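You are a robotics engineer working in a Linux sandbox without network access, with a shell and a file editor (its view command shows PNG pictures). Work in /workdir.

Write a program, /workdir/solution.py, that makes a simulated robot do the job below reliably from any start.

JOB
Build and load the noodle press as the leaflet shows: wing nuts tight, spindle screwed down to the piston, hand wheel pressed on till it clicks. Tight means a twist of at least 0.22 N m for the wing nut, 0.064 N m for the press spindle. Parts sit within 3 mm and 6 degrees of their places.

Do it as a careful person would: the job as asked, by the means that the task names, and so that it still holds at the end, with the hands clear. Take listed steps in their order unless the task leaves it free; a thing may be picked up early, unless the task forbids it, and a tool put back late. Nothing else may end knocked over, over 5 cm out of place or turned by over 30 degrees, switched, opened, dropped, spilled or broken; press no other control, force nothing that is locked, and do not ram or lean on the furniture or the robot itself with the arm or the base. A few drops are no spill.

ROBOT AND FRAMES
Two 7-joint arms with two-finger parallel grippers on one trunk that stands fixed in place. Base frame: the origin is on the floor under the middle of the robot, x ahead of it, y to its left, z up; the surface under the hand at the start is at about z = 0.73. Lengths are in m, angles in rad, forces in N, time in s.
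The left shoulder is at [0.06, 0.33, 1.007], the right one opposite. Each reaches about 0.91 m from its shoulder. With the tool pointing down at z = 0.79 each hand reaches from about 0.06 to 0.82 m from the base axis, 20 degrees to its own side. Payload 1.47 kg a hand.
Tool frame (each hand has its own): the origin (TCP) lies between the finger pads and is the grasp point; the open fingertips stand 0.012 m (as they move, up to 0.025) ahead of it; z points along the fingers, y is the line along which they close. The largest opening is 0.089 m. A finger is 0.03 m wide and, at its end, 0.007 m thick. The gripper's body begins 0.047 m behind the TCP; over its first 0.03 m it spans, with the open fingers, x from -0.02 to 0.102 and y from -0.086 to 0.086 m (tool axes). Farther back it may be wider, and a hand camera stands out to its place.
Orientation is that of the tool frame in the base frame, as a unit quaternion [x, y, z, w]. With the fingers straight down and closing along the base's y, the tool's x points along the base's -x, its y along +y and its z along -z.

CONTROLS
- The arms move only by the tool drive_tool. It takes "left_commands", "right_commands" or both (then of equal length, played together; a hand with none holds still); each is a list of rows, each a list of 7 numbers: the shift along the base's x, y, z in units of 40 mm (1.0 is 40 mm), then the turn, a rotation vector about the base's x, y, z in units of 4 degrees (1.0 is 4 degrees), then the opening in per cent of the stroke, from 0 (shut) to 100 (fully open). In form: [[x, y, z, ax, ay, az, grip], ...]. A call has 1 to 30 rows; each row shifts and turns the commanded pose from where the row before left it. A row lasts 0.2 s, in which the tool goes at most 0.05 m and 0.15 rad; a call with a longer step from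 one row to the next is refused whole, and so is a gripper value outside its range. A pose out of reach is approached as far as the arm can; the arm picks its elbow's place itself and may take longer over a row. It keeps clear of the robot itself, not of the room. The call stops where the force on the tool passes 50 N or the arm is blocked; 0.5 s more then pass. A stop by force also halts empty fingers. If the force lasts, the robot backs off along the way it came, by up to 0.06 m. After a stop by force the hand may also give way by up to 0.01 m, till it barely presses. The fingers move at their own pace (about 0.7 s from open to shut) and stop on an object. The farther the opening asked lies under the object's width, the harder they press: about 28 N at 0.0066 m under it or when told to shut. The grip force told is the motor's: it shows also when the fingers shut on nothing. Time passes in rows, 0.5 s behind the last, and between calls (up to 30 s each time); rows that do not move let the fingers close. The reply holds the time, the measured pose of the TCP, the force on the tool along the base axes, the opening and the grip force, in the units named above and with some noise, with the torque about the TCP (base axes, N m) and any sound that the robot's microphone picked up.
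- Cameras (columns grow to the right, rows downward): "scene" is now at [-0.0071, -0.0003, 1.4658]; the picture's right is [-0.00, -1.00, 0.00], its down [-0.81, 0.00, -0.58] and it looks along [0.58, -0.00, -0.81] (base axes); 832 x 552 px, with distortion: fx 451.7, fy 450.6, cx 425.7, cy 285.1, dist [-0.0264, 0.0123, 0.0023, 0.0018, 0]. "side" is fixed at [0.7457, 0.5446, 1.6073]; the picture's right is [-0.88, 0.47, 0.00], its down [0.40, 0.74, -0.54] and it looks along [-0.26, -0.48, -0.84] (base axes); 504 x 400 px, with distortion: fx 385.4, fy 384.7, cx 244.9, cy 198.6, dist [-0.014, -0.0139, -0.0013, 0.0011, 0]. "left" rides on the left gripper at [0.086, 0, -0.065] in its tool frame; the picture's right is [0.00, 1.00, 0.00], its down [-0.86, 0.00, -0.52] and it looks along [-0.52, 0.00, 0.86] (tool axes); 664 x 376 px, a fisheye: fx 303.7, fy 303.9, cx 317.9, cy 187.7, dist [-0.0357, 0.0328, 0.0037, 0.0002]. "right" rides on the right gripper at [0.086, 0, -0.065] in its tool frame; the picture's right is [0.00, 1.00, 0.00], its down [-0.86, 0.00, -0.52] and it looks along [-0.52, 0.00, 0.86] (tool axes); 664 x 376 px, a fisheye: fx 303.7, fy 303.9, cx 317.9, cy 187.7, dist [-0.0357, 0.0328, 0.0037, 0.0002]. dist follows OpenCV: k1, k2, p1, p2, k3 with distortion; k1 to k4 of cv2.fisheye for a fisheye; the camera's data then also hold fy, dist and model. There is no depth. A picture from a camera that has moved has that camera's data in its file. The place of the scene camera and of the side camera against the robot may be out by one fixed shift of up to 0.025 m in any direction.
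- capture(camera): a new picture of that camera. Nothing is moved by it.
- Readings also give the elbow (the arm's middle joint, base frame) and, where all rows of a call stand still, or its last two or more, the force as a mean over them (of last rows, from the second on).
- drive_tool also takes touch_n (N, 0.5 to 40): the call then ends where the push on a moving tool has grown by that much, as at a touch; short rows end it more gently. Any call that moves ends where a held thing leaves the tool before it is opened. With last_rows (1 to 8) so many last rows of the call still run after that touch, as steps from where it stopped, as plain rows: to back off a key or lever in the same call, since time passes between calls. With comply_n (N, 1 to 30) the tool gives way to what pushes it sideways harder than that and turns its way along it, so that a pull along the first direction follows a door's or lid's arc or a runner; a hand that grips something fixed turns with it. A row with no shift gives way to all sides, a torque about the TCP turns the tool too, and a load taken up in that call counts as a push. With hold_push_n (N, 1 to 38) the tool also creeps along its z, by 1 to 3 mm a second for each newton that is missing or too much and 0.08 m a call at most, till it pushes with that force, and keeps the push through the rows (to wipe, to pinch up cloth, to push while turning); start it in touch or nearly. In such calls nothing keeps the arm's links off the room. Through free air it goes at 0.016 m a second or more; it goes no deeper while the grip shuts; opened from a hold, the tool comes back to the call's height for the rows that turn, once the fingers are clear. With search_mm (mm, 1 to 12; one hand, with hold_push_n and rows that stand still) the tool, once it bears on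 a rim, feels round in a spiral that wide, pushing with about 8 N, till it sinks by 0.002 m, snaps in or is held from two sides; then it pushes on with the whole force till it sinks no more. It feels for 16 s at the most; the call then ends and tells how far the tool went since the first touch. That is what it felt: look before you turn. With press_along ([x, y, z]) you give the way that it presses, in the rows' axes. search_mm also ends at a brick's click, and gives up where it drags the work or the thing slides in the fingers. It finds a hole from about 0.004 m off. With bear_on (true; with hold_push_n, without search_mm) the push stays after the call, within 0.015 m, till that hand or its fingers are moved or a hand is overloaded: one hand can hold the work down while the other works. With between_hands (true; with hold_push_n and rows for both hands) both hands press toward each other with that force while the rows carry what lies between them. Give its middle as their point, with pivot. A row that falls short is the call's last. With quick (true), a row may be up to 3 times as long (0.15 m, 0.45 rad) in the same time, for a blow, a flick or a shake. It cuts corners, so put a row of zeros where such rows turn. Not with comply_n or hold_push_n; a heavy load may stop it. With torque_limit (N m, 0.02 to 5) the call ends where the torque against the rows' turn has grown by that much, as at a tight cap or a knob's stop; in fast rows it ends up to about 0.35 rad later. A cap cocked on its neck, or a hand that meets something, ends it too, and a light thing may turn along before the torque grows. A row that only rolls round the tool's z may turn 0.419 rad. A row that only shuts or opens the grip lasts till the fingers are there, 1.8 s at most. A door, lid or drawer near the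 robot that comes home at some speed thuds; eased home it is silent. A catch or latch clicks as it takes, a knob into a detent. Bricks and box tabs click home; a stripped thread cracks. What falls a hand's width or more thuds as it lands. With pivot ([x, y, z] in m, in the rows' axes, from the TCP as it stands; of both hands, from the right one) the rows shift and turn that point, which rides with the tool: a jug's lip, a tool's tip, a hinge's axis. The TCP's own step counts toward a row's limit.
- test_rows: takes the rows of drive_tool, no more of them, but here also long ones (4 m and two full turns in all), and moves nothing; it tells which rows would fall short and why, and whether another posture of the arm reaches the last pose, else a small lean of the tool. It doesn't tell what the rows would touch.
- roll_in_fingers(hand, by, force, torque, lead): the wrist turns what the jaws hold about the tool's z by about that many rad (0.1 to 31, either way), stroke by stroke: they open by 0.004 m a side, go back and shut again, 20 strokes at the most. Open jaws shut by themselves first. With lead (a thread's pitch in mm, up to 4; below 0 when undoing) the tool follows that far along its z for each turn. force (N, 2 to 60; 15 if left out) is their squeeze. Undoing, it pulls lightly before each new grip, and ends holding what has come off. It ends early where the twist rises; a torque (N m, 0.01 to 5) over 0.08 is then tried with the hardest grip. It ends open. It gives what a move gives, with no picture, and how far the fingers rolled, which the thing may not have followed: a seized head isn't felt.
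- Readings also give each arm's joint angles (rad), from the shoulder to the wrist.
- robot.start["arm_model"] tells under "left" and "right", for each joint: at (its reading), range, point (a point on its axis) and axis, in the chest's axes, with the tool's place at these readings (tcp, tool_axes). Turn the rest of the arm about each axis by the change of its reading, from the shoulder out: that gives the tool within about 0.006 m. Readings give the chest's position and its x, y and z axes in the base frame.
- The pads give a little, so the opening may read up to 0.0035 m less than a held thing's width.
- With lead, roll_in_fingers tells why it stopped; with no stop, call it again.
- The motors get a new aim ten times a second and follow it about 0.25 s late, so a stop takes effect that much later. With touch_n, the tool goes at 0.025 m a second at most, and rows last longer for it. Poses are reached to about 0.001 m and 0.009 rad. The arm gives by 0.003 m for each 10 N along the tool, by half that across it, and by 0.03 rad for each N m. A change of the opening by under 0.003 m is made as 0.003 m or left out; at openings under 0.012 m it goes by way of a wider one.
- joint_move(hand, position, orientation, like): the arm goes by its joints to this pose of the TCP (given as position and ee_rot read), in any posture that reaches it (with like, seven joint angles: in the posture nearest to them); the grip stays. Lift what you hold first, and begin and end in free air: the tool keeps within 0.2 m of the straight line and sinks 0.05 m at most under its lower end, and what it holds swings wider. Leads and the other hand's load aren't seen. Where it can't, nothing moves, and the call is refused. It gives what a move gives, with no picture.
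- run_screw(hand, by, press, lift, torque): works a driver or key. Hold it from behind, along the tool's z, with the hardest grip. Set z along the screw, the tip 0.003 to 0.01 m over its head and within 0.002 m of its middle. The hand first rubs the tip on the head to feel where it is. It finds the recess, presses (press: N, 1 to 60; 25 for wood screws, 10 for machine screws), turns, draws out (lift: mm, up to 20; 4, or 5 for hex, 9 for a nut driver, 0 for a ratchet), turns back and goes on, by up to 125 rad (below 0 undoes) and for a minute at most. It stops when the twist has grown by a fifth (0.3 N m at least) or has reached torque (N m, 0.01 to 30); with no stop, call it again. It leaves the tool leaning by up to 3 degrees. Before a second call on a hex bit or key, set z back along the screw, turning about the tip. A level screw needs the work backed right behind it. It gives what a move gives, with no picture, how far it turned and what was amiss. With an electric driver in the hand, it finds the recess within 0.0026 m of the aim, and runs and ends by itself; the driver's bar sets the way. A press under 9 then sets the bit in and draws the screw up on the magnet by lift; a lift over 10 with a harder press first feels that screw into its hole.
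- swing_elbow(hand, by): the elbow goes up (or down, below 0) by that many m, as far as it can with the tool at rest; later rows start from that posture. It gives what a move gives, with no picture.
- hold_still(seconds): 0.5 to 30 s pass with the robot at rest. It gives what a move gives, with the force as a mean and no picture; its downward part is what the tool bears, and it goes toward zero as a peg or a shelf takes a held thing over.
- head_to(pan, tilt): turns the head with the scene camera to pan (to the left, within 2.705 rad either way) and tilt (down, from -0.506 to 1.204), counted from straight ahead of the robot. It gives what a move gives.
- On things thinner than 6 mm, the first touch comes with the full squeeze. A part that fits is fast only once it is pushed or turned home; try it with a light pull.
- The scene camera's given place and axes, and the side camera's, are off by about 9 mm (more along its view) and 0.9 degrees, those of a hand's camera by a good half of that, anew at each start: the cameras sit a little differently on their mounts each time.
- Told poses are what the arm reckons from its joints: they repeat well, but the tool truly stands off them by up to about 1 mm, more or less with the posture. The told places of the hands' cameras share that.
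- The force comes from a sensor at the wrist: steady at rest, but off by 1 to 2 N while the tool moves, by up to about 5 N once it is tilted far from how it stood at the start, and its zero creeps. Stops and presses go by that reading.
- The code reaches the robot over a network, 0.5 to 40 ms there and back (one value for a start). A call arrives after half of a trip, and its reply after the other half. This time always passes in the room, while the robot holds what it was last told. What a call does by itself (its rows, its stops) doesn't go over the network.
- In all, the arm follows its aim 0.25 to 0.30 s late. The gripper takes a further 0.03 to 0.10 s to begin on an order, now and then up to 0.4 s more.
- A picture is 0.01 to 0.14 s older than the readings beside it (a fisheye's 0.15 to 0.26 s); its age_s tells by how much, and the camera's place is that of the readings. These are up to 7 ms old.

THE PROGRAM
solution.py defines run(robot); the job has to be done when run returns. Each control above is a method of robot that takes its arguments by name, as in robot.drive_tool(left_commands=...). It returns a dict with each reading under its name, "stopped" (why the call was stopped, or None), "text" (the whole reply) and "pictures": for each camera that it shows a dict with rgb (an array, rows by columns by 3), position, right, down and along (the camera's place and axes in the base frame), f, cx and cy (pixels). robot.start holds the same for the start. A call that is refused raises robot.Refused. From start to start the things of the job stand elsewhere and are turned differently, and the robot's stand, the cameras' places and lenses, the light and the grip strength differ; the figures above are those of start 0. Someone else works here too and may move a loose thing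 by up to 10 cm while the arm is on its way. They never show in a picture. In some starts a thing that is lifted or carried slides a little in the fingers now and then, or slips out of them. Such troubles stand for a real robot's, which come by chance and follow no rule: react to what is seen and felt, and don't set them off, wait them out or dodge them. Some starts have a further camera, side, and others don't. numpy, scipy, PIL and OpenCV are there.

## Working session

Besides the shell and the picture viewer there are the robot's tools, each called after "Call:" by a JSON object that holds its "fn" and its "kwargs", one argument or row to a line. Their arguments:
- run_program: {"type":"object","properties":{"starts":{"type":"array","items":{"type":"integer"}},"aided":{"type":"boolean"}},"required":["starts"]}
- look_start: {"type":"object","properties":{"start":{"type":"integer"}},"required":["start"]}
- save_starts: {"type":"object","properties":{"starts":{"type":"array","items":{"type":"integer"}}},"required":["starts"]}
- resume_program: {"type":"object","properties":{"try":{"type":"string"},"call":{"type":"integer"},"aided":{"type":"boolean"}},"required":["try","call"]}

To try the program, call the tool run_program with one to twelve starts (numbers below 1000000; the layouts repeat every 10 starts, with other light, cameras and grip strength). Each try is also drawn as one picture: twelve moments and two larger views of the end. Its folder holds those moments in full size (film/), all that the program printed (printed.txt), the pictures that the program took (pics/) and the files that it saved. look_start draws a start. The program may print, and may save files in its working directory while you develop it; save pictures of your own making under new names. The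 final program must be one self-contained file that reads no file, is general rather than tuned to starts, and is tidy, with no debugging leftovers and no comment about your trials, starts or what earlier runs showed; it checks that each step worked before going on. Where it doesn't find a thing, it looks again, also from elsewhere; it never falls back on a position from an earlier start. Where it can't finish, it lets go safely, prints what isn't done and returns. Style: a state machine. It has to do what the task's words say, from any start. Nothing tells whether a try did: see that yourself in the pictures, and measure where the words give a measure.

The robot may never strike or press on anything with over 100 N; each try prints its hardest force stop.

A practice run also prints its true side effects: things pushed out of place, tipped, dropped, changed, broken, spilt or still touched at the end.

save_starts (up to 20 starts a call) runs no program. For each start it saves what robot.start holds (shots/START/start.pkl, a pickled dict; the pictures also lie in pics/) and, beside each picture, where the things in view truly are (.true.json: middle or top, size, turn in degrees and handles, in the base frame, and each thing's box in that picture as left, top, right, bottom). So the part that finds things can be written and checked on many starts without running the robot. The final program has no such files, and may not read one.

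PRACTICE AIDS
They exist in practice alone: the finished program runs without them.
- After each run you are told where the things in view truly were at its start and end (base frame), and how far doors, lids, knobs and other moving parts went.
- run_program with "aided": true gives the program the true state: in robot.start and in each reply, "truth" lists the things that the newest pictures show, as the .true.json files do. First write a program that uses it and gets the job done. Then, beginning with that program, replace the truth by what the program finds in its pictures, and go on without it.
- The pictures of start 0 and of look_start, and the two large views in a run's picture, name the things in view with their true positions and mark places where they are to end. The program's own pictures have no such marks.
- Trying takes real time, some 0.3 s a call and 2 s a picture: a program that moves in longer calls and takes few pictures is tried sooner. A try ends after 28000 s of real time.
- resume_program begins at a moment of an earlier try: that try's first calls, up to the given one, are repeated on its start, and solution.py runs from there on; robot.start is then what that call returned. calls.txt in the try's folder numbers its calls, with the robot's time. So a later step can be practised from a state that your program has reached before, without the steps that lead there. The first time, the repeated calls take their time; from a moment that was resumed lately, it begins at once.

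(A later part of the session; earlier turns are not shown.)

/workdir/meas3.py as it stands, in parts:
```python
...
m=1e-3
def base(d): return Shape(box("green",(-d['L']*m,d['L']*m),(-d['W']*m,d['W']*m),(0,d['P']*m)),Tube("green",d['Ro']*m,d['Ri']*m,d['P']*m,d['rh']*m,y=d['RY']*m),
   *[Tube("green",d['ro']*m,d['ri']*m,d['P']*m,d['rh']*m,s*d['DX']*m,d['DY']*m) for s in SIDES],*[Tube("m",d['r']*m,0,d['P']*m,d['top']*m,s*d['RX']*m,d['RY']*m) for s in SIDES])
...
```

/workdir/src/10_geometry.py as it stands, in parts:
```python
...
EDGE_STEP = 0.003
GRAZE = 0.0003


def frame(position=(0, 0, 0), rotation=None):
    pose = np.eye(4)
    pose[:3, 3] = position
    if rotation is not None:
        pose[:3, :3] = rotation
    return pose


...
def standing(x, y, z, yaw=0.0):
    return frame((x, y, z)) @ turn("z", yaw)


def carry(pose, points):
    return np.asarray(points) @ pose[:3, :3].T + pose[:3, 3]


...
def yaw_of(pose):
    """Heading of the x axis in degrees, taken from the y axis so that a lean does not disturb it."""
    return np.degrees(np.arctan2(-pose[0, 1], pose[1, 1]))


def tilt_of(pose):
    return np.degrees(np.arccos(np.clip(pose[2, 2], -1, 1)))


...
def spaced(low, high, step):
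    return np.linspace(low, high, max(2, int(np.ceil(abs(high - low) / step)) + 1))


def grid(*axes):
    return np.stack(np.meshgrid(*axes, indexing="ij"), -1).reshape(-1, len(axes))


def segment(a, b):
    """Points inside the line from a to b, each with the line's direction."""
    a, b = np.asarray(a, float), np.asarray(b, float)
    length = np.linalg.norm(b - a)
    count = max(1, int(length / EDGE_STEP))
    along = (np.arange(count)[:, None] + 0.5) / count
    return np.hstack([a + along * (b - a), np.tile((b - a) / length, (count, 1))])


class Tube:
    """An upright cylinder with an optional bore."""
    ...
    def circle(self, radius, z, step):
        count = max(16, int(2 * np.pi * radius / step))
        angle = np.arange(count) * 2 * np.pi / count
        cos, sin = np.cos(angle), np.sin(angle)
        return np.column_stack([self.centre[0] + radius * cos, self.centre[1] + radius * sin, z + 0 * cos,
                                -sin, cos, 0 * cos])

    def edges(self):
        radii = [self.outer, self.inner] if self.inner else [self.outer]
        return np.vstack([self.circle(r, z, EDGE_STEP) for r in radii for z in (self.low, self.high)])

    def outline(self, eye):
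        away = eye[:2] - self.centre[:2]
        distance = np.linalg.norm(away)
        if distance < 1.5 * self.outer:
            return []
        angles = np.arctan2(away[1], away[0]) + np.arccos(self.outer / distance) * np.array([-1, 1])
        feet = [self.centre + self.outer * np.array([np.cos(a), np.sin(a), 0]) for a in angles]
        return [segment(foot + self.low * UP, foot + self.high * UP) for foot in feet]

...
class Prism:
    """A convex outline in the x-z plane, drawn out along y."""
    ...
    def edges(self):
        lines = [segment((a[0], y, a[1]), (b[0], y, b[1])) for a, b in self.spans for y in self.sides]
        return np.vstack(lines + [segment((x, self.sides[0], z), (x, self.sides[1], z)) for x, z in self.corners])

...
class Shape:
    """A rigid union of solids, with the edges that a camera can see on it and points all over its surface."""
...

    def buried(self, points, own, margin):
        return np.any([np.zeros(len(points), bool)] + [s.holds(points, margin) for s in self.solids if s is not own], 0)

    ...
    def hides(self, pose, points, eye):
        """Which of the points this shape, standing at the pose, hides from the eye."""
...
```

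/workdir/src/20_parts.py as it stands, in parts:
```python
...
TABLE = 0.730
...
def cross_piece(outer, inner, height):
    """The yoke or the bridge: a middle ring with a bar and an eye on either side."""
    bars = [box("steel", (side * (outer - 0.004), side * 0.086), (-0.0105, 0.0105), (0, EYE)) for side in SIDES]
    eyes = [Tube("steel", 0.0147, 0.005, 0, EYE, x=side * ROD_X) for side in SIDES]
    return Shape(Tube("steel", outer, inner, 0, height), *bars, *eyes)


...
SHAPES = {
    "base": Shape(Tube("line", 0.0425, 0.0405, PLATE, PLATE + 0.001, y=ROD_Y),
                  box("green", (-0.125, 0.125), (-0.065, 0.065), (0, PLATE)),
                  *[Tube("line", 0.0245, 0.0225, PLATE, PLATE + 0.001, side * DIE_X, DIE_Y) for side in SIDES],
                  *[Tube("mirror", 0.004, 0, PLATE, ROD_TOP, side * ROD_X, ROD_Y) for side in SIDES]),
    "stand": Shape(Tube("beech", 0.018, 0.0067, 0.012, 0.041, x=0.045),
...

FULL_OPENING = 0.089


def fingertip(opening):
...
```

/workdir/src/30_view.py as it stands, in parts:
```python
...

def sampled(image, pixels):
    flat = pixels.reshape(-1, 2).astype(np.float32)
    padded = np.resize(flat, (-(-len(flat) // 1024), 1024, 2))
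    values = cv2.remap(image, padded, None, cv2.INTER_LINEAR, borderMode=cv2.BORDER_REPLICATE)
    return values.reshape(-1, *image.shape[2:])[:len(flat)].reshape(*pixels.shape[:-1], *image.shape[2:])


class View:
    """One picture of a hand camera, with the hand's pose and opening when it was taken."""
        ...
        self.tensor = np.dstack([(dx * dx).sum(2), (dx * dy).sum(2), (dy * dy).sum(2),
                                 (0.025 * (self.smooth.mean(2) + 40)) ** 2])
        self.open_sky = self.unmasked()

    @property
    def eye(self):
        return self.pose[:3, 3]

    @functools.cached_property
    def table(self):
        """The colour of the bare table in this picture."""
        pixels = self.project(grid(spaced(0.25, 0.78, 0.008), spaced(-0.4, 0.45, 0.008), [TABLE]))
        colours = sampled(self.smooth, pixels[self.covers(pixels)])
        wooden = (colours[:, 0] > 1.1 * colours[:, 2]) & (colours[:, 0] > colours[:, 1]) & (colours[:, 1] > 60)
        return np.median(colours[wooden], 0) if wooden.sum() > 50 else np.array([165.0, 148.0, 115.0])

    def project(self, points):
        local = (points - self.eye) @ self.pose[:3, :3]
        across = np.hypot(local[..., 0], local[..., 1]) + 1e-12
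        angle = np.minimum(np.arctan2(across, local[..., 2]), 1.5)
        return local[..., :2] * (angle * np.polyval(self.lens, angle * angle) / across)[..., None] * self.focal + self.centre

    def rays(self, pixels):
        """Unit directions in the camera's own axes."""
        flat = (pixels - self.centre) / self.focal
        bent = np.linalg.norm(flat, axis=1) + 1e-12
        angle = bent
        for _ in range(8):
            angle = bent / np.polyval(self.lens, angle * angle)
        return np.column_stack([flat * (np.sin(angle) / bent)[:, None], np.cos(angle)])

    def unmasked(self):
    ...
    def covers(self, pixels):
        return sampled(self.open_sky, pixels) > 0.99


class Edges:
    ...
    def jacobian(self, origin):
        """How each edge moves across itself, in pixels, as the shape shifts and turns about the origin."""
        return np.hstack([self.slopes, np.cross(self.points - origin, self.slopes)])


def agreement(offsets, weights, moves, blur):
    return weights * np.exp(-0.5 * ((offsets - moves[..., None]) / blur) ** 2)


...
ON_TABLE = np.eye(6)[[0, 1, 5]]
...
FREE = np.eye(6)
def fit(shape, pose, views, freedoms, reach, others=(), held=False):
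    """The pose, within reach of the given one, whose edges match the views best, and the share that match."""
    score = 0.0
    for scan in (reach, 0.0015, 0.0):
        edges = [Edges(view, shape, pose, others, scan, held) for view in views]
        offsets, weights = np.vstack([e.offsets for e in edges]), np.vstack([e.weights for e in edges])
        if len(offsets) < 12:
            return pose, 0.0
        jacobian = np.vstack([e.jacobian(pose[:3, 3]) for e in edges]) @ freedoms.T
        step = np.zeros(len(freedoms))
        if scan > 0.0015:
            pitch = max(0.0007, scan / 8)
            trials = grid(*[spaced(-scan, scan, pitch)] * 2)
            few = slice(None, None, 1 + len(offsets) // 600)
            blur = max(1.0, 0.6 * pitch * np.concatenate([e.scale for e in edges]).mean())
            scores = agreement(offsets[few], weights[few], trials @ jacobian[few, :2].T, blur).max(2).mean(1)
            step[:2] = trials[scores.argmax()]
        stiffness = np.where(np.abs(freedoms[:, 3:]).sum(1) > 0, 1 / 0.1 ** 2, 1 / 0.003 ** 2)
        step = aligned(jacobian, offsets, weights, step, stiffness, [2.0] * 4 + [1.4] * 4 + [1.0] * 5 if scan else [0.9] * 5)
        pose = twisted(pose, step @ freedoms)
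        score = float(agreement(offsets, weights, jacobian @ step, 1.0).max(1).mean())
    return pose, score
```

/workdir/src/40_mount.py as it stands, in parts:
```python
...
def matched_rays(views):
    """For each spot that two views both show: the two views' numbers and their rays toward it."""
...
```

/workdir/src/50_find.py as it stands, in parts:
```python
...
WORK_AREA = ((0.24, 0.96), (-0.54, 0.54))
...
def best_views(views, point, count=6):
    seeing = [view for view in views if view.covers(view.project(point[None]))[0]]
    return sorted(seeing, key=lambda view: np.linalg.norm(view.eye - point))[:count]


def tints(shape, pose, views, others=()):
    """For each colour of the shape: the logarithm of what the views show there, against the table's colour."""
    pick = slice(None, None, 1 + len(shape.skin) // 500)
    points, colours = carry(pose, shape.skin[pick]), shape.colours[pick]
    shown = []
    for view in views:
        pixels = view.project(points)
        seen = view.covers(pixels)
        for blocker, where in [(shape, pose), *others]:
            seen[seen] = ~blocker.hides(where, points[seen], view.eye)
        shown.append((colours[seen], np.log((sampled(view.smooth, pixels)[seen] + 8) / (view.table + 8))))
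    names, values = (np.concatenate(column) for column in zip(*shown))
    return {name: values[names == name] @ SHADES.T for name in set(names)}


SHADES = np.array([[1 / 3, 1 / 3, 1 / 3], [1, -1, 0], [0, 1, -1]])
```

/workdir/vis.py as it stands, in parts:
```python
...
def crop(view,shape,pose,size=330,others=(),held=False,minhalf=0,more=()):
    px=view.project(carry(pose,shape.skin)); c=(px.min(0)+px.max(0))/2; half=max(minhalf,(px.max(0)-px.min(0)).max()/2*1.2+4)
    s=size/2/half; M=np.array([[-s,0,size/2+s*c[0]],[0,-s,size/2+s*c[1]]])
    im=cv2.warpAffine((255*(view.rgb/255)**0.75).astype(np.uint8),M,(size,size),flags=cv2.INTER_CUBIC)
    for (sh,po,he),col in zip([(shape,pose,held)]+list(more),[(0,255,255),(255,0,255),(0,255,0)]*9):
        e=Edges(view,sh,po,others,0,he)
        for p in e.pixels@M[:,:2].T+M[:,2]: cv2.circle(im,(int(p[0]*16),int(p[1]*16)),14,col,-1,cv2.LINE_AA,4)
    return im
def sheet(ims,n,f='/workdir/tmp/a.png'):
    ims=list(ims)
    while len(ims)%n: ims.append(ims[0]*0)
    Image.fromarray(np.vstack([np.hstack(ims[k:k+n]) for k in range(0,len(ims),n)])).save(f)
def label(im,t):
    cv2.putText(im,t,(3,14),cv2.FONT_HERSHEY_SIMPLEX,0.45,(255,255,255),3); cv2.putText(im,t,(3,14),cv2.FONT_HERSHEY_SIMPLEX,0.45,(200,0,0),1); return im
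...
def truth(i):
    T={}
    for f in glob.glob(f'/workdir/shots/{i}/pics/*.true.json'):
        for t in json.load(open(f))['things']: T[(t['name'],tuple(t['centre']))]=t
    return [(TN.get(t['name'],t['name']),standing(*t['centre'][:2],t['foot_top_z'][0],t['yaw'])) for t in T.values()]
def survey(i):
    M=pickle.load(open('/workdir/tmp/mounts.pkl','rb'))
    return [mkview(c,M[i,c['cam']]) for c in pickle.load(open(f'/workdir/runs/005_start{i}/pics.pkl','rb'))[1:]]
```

View /workdir/tmp/b.png

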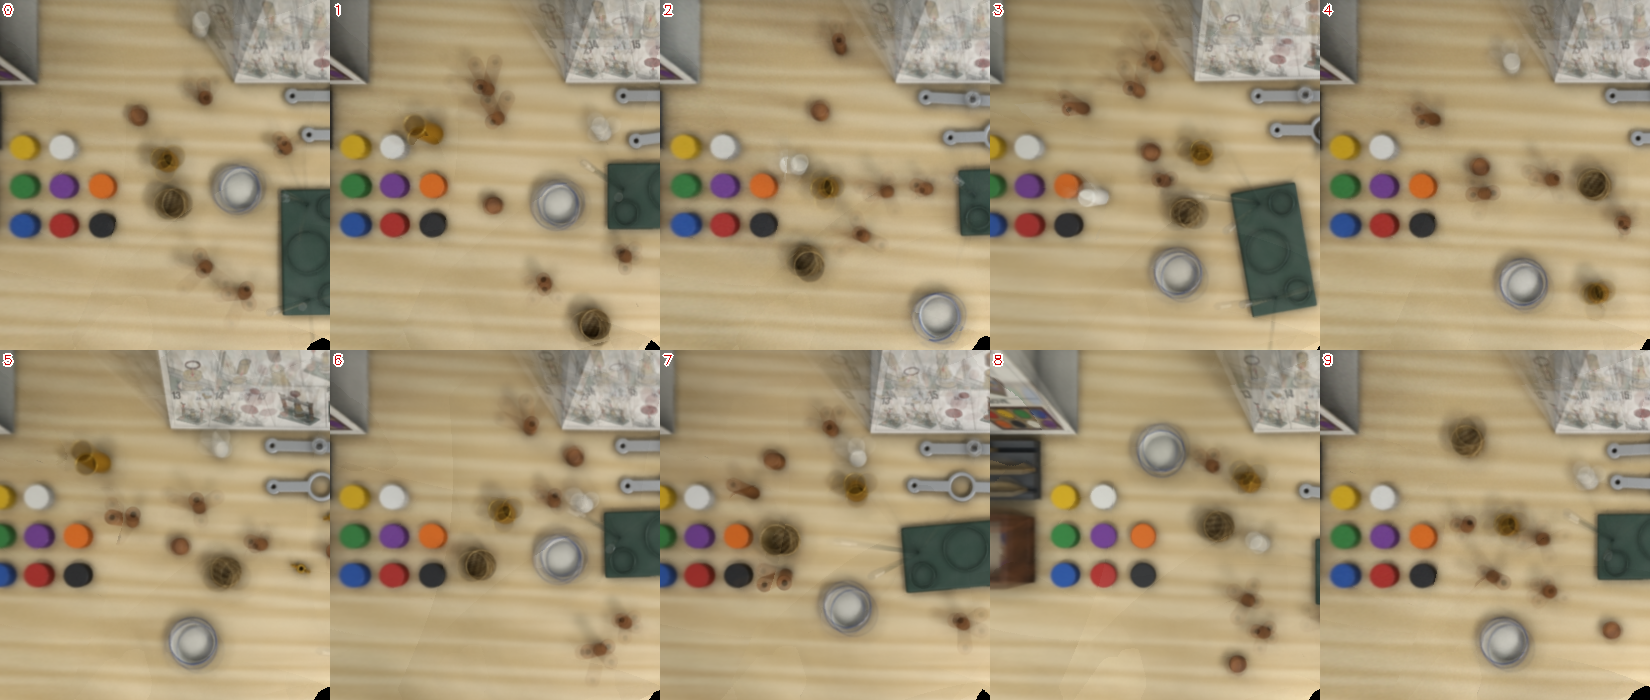

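View /workdir/tmp/a.png

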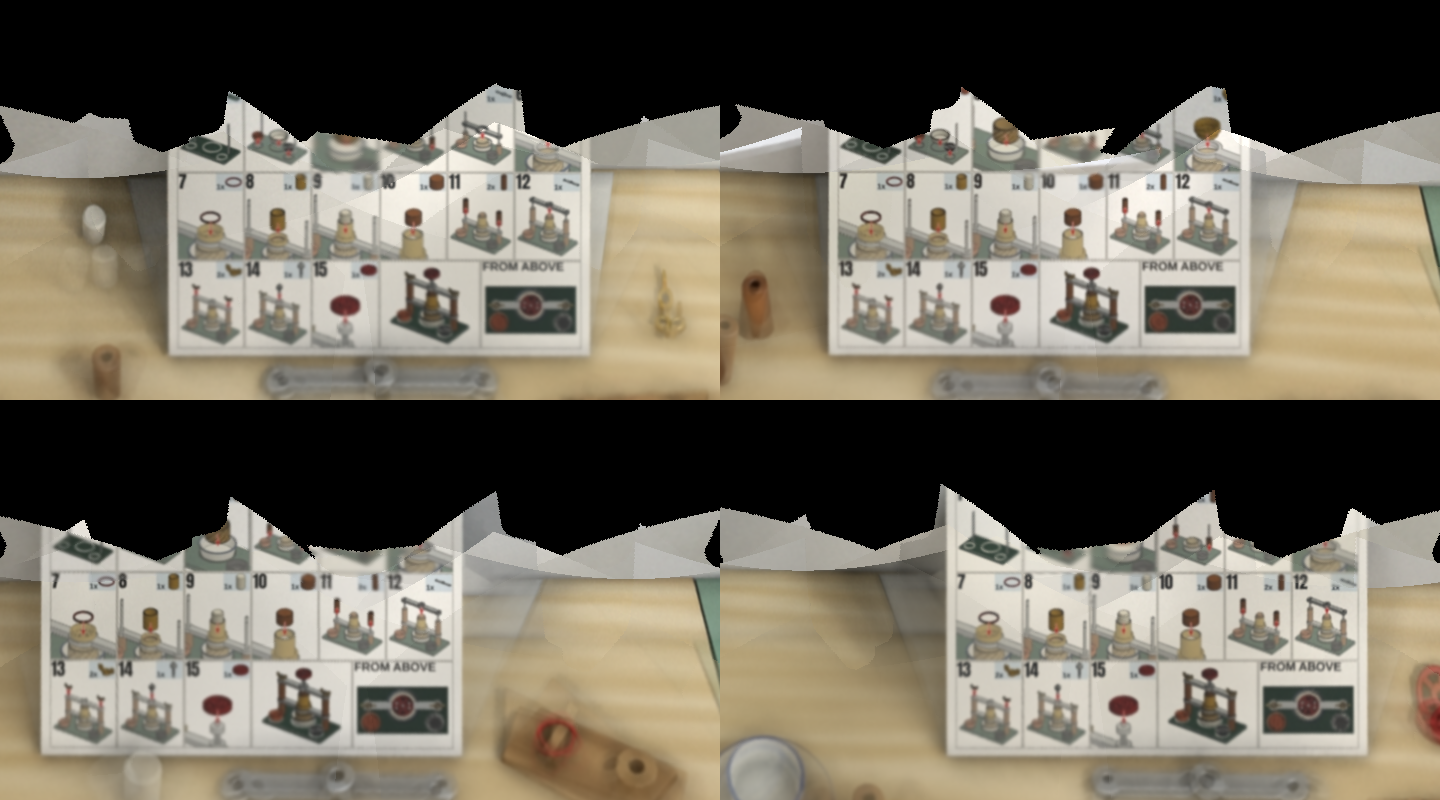

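```bash
cd /workdir
python3 - <<'EOF'
s=open('/workdir/src/30_view.py').read()
s=s.replace('''    def project(self, points):''','''    @functools.cached_property
    def tint(self):
        """For each pixel: its brightness, red over green and green over blue, as logarithms against the table's."""
        return (np.log((self.smooth + 8) / (self.table + 8)) @ SHADES.T).astype(np.float32)

    def outline(self, things, wanted=lambda solid: True):
        """1 where the wanted solids of the things lie in the picture."""
        mask = np.zeros(self.rgb.shape[:2], np.uint8)
        for thing in things:
            for solid in filter(wanted, thing.shape.solids):
                pixels = self.project(carry(thing.pose, solid.patches))
                for spot in pixels.round().astype(np.int32):
                    cv2.fillConvexPoly(mask, cv2.convexHull(spot), 1)
        return cv2.dilate(mask, np.ones((5, 5)))

    def project(self, points):''')
s=s.replace('''def sampled(''','''SHADES = np.array([[1 / 3, 1 / 3, 1 / 3], [1, -1, 0], [0, 1, -1]])


def sampled(''',1)
s=s.replace('''            few = slice(None, None, 1 + len(offsets) // 600)
            blur = max(1.0, 0.6 * pitch * np.concatenate([e.scale for e in edges]).mean())
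            scores = agreement(offsets[few], weights[few], trials @ jacobian[few, :2].T, blur).max(2).mean(1)
            step[:2] = trials[scores.argmax()]
''','''            few = slice(None, None, 1 + len(offsets) // 400)
            blur = max(1.0, 0.6 * pitch * np.concatenate([e.scale for e in edges]).mean())
            trials = np.pad(trials, ((0, 0), (0, len(freedoms) - 2)))
            spread = np.where(turning, scan / shape.radius, scan) / 2
            for narrowing in (1.0, 0.5, 0.25, 0.0) if len(freedoms) > 2 else (0.0,):
                scores = agreement(offsets[few], weights[few], trials @ jacobian[few].T, blur).max(2).mean(1)
                leaders = trials[np.argsort(-scores)[:10]]
                trials = np.vstack([leaders, np.repeat(leaders, 25, 0) + narrowing * spread * noise(250, len(freedoms))])
            step = leaders[0]
''')
s=s.replace('''        stiffness = np.where(np.abs(freedoms[:, 3:]).sum(1) > 0, 1 / 0.1 ** 2, 1 / 0.003 ** 2)
''','''        stiffness = np.where(turning, 1 / 0.1 ** 2, 1 / 0.003 ** 2)
''')
s=s.replace('''    score = 0.0
    for scan in''','''    score, turning = 0.0, np.abs(freedoms[:, 3:]).sum(1) > 0
    for scan in''')
open('/workdir/src/30_view.py','w').write(s)
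s=open('/workdir/src/10_geometry.py').read()
s=s.replace('''def segment(''','''def noise(*size):
    return RANDOM.standard_normal(size)


def segment(''',1)
s=s.replace('''GRAZE = 0.0003
''','''GRAZE = 0.0003
RANDOM = np.random.default_rng(0)
''')
s=s.replace('''    def outline(self, eye):
        away''','''    @functools.cached_property
    def patches(self):
        """Small convex pieces that make up the solid, each by its corners."""
        rims = np.stack([self.circle(r, z, np.inf)[:, :3] for r in (self.outer, self.inner) for z in (self.low, self.high)], 1)
        return np.hstack([rims, np.roll(rims, 1, 0)])

    def outline(self, eye):
        away''')
s=s.replace('''    def outline(self, eye):
        return []''','''    @functools.cached_property
    def patches(self):
        return self.edges()[None, :, :3]

    def outline(self, eye):
        return []''')
s=s.replace('''    def buried(self''','''    @functools.cached_property
    def halo(self):
        """Points in the air close around the shape."""
        points = grid(*[spaced(low - 0.007, high + 0.007, 0.003) for low, high in zip(self.low, self.high)])
        return points[self.holds(points, 0.007) & ~self.holds(points, 0.003)]

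    def buried(self''')
open('/workdir/src/10_geometry.py','w').write(s)
s=open('/workdir/src/20_parts.py').read()
s=s.replace('''}

FULL_OPENING''','''    "leaflet": Shape(Prism("white", [(0, 0), (0.165, 0), (0.165, 0.286)], -0.212, 0.212)),
}

# Brightness, red over green and green over blue of each material, as logarithms against the table's: middle and spread.
TINTS = {
    "table": ((-0.2, 0.01, 0.02), (0.5, 0.05, 0.09)),
    "side table": ((-0.3, -0.40, -0.10), (0.5, 0.10, 0.10)),
    "brass": ((-0.70, 0.15, 0.65), (0.6, 0.12, 0.28)),
    "copper": ((-0.90, 0.52, 0.23), (0.6, 0.18, 0.20)),
    "black": ((-1.20, -0.10, -0.26), (0.6, 0.08, 0.12)),
    "steel": ((-0.25, -0.10, -0.24), (0.6, 0.05, 0.08)),
    "white": ((0.00, -0.07, -0.17), (0.4, 0.04, 0.06)),
    "blue": ((-0.30, -0.11, -0.33), (0.5, 0.06, 0.12)),
    "walnut": ((-0.65, 0.24, 0.13), (0.5, 0.08, 0.12)),
    "red": ((-0.85, 0.75, -0.08), (0.5, 0.30, 0.18)),
    "bamboo": ((-0.70, 0.08, 0.16), (0.4, 0.05, 0.10)),
    "beech": ((-0.30, 0.14, 0.10), (0.4, 0.07, 0.10)),
    "green": ((-0.90, -0.32, -0.14), (0.5, 0.08, 0.10)),
}


def likeness(tint, colour):
    middle, spread = TINTS[colour]
    return np.exp(-0.5 * (((tint - np.float32(middle)) / np.float32(spread)) ** 2).sum(-1))


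@dataclass(eq=False)
class Thing:
    kind: str
    pose: np.ndarray
    score: float = 0.0

    @property
    def shape(self):
        return SHAPES[self.kind]

    @property
    def middle(self):
        return carry(self.pose, self.shape.middle)

    @property
    def skin(self):
        return carry(self.pose, self.shape.skin)

    def holds(self, points, margin=0.0):
        return self.shape.holds(carry(np.linalg.inv(self.pose), points), margin)


FULL_OPENING''')
s=s.replace('Tube("line"','Tube("green"').replace('Tube("mirror"','Tube("steel"')
open('/workdir/src/20_parts.py','w').write(s)
s=open('/workdir/src/50_find.py').read()
s=s[:s.index('def tints(')]+'''def colour_match(thing, views, others=()):
    """How well the thing's main colour is shown where it is thought to be, from 0 to 1."""
    shape, colour = thing.shape, thing.shape.solids[0].colour
    points = thing.skin[shape.colours == colour]
    points = points[::1 + len(points) // 400]
    shown = []
    for view in views:
        pixels = view.project(points)
        seen = view.covers(pixels)
        for blocker in (thing, *others):
            seen[seen] = ~blocker.shape.hides(blocker.pose, points[seen], view.eye)
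        shown.extend(sampled(view.tint, pixels)[seen])
    return float(likeness(np.median(shown, 0), colour)) if len(shown) > 5 else 0.0


class Tinge:
    """Where the views show one colour that the known things do not account for."""

    def __init__(self, views, colour, known):
        def alike(solid):
            return likeness(np.array(TINTS[solid.colour][0]), colour) > 0.1

        self.views = views
        self.maps = [np.dstack([likeness(view.tint, colour) * open_sky, open_sky])
                     for view in views for open_sky in [view.open_sky * (1 - view.outline(known, alike))]]

    def at(self, points):
        total = np.zeros((len(points), 2)) + (0, 0.03)
        for view, shown in zip(self.views, self.maps):
            weight = np.minimum(0.3 ** 2 / ((points - view.eye) ** 2).sum(1), 1) ** 2
            total += weight[:, None] * sampled(shown, view.project(points))
        return (total[:, 0] / total[:, 1]) ** 2

    def spots(self, area, count):
        """The middles of the clearest small patches of the colour."""
        axes = [np.arange(*span, 0.004) for span in area] + [TABLE + np.array([0.01, 0.025, 0.04])]
        points = grid(*axes).reshape(*map(len, axes), 3)
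        tinge = self.at(points.reshape(-1, 3)).reshape(points.shape[:3])
        contrast = cv2.GaussianBlur(tinge, (0, 0), 1.5) - 1.5 * cv2.GaussianBlur(tinge, (0, 0), 8)
        best = contrast.max(2)
        peaks = np.argwhere(best == cv2.dilate(best, np.ones((11, 11))))
        return [points[i, j, 0] for i, j in peaks[np.argsort(-best[tuple(peaks.T)])[:count]]]

    def poses(self, shape, spot, upright):
        """The pose near the spot in which the shape is filled with the colour and the air around it is not."""
        span, step = shape.radius + 0.03, 0.002
        axes = [np.arange(c - span, c + span, step) for c in spot[:2]] + [np.arange(TABLE - step, TABLE + 0.08, step)]
        volume = self.at(grid(*axes)).reshape(*map(len, axes))
        inside, around = (RANDOM.permutation(points)[:80] - shape.middle for points in (shape.skin, shape.halo))
        probes, signs = np.vstack([0.85 * inside, around]), np.r_[np.ones(len(inside)), -0.6 * np.ones(len(around))]
        free = np.array([0, 0, 1.0]) if upright else np.ones(3)
        turns = Rotation.from_rotvec(3 * free * noise(4000, 3))
        places = spot + shape.radius / 3 * noise(4000, 3)
        for spread in (0.005, 0.003, 0.002, 0.001, 0.0):
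            points = np.einsum("nij,kj->nki", turns.as_matrix(), probes)
            resting = TABLE - points[:, :len(inside), 2].min(1) / 0.85
            places[:, 2] = TABLE + shape.middle[2] if upright else np.maximum(places[:, 2], resting)
            cells = np.round((points + places[:, None] - [axis[0] for axis in axes]) / step).astype(int)
            scores = volume[tuple(np.moveaxis(cells.clip(0, np.array(volume.shape) - 1), 2, 0))] @ signs
            leaders = np.argsort(-scores)[:60]
            kin = np.repeat(leaders, 25)
            turns = Rotation.from_rotvec(spread / shape.radius * 1.5 * free * noise(len(kin), 3)) * turns[kin]
            places = places[kin] + spread * noise(len(kin), 3)
        return frame(places[0], turns[0].as_matrix()) @ frame(-shape.middle), scores.max() / len(inside)


'''
open('/workdir/src/50_find.py','w').write(s)
s=open('/workdir/src/40_mount.py').read()
s+='''def landmarks(views):
    """The points of the room on which two views agree."""
    first, second, first_rays, second_rays = matched_rays(views)
    poses = np.array([view.pose for view in views])
    a = np.einsum("nij,nj->ni", poses[first, :3, :3], first_rays)
    b = np.einsum("nij,nj->ni", poses[second, :3, :3], second_rays)
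    between, normal = poses[second, :3, 3] - poses[first, :3, 3], np.cross(a, b)
    sine = np.linalg.norm(normal, axis=1) + 1e-9
    depth = (np.cross(between, b) * normal).sum(1) / sine ** 2
    good = (np.abs((between * normal).sum(1)) < 0.002 * sine) & (depth > 0) & (sine > 0.17)
    return (poses[first, :3, 3] + depth[:, None] * a)[good]


def find_leaflet(views):
    """The leaflet is the sloping plane that holds the most landmarks."""
    points = landmarks(views)
    points = points[(points[:, 2] > TABLE + 0.025) & (np.abs(points[:, 1]) < 0.42)]
    samples = points[RANDOM.integers(len(points), size=(300, 3))]
    normals = np.cross(samples[:, 1] - samples[:, 0], samples[:, 2] - samples[:, 0])
    normals /= np.linalg.norm(normals, axis=1, keepdims=True) + 1e-12
    near = np.abs(points @ normals.T - (samples[:, 0] * normals).sum(1)) < 0.002
    points = points[near[:, (near.sum(0) * (np.abs(normals[:, 2]) > 0.2)).argmax()]]
    points = points[cKDTree(points).query(points, 12)[0][:, -1] < 0.025]
    middle = points.mean(0)
    normal = np.linalg.svd(points - middle, full_matrices=False)[2][2]
    normal *= np.sign(normal[0])
    pose = standing(middle[0], middle[1], TABLE, np.degrees(np.arctan2(normal[1], normal[0])))
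    across = (points - middle) @ pose[:3, 1]
    foot = (middle[2] - TABLE) * normal[2] / np.linalg.norm(normal[:2])
    return Thing("leaflet", pose @ frame((foot, (across.min() + across.max()) / 2, 0)))


'''
open('/workdir/src/40_mount.py','w').write(s)
EOF
cat > t5.py <<'EOF'
from vis import *
np.set_printoptions(precision=3,suppress=True)
ims=[]
for i in map(int,sys.argv[1:]):
    V=survey(i); t=time.time(); L=find_leaflet(V); K=[Thing(k,p) for k,p in truth(i) if k!='dough']+[L]; print('layout',i,L.pose[:3,3],round(yaw_of(L.pose),1))
    for k,n,up in(('spindle',1,False),('wing nut',2,True),('dough',1,True)):
        sh=SHAPES[k]; G=Tinge(V,sh.solids[0].colour,K); R=[]
        for sp in G.spots(WORK_AREA,5):
            p,s0=G.poses(sh,sp,up); vs=best_views(V,sp)
            p,s=fit(sh,p,vs,ON_TABLE if up else FREE,0.005,[(t.shape,t.pose) for t in K]); R.append((s,s0,colour_match(Thing(k,p),vs,K),p,vs))
        print(k,*[f'{a:.2f}/{b:.2f}/{c:.2f}' for a,b,c,*_ in R],round(time.time()-t))
        R.sort(key=lambda r:-r[0]*r[1])
        for r in R[:n]: ims.append(label(crop(r[4][0],sh,r[3],200),f'{i} {r[0]:.2f} t{tilt_of(r[3]):.0f}'))
sheet(ims,8)
EOF
python3 t5.py 0 1 2 3 4 5 6 7 8 9
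```

```text
layout 0 [ 0.794 -0.018  0.73 ] 0.0
spindle 0.39/0.38/0.18 0.21/0.26/0.50 0.13/0.32/0.50 0.39/0.37/0.16 0.10/0.26/0.67 5
wing nut 0.45/0.44/0.81 0.52/0.36/0.74 0.14/0.10/0.44 0.13/0.09/0.29 0.14/0.05/0.27 6
dough 0.41/0.43/0.62 0.17/0.25/0.02 0.11/0.25/0.66 0.16/0.38/0.88 0.14/0.07/0.02 9
layout 1 [ 0.794 -0.018  0.73 ] -0.0
spindle 0.33/0.53/0.67 0.15/0.35/0.75 0.29/0.19/0.51 0.10/0.26/0.63 0.19/0.28/0.68 4
wing nut 0.50/0.35/0.78 0.52/0.35/0.76 0.16/0.11/0.39 0.14/0.04/0.21 0.10/0.03/0.16 6
dough 0.40/0.46/0.83 0.21/0.20/0.00 0.15/0.21/0.44 0.16/0.38/0.90 0.24/0.10/0.48 9
layout 2 [ 0.793 -0.021  0.73 ] 0.1
spindle 0.29/0.45/0.20 0.15/0.37/0.77 0.30/0.44/0.22 0.19/0.21/0.48 0.08/0.26/0.64 5
wing nut 0.42/0.45/0.80 0.44/0.40/0.70 0.17/0.14/0.17 0.13/0.03/0.20 0.11/0.02/0.14 7
dough 0.38/0.46/0.88 0.15/0.15/0.00 0.15/0.46/0.95 0.10/0.19/0.65 0.11/0.04/0.02 9
layout 3 [0.801 0.038 0.73 ] 1.1
spindle 0.25/0.56/0.96 0.24/0.26/0.60 0.17/0.31/0.72 0.11/0.34/0.73 0.28/0.58/0.74 4
wing nut 0.48/0.42/0.81 0.51/0.37/0.80 0.13/0.11/0.37 0.13/0.11/0.32 0.15/0.05/0.26 6
dough 0.48/0.48/0.99 0.17/0.19/0.06 0.14/0.13/0.00 0.13/0.22/0.91 0.22/0.08/0.40 8
layout 4 [ 0.795 -0.017  0.73 ] -0.0
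spindle 0.38/0.43/0.14 0.16/0.35/0.74 0.15/0.36/0.73 0.13/0.22/0.47 0.09/0.31/0.75 4
wing nut 0.45/0.31/0.77 0.45/0.30/0.65 0.15/0.12/0.37 0.14/0.04/0.24 0.00/0.01/0.00 6
dough 0.36/0.50/0.73 0.17/0.22/0.03 0.12/0.22/0.98 0.13/0.09/0.03 0.14/0.15/0.57 9
layout 5 [0.8   0.109 0.73 ] -0.5
spindle 0.38/0.37/0.23 0.10/0.53/0.96 0.18/0.21/0.55 0.17/0.34/0.71 0.10/0.40/0.79 4
wing nut 0.44/0.48/0.89 0.47/0.44/0.86 0.14/0.12/0.36 0.20/0.14/0.33 0.12/0.05/0.27 7
dough 0.41/0.55/0.87 0.20/0.31/0.00 0.14/0.15/0.00 0.11/0.28/0.76 0.12/0.09/0.06 9
layout 6 [ 0.797 -0.012  0.73 ] -0.6
spindle 0.38/0.47/0.12 0.16/0.36/0.75 0.38/0.43/0.09 0.24/0.19/0.52 0.09/0.24/0.65 4
wing nut 0.46/0.44/0.88 0.44/0.44/0.85 0.15/0.15/0.40 0.14/0.04/0.24 0.08/0.03/0.18 6
dough 0.44/0.41/0.93 0.18/0.24/0.00 0.11/0.23/0.92 0.15/0.34/0.83 0.12/0.07/0.01 8
layout 7 [0.792 0.028 0.73 ] 0.1
spindle 0.19/0.44/0.51 0.26/0.20/0.48 0.16/0.40/0.81 0.37/0.47/0.12 0.11/0.34/0.72 4
wing nut 0.52/0.41/0.91 0.53/0.32/0.85 0.21/0.10/0.09 0.17/0.11/0.43 0.15/0.04/0.26 6
dough 0.39/0.51/0.81 0.20/0.21/0.00 0.14/0.14/0.00 0.10/0.23/0.67 0.12/0.27/0.74 8
layout 8 [ 0.798 -0.073  0.73 ] 0.8
spindle 0.17/0.28/0.69 0.44/0.37/0.06 0.12/0.30/0.68 0.29/0.17/0.48 0.18/0.35/0.70 4
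wing nut 0.46/0.46/0.91 0.49/0.46/0.89 0.18/0.24/0.56 0.13/0.18/0.17 0.19/0.05/0.26 5
dough 0.39/0.43/0.51 0.22/0.28/0.60 0.21/0.34/0.86 0.11/0.20/0.95 0.14/0.11/0.02 7
layout 9 [ 0.794 -0.021  0.73 ] 0.4
spindle 0.42/0.42/0.09 0.15/0.34/0.77 0.26/0.19/0.54 0.42/0.38/0.08 0.16/0.29/0.65 4
wing nut 0.50/0.37/0.86 0.50/0.27/0.61 0.16/0.13/0.44 0.10/0.05/0.21 0.00/0.01/0.00 6
dough 0.36/0.40/0.83 0.18/0.20/0.00 0.11/0.22/0.97 0.13/0.33/0.84 0.15/0.09/0.04 8
```

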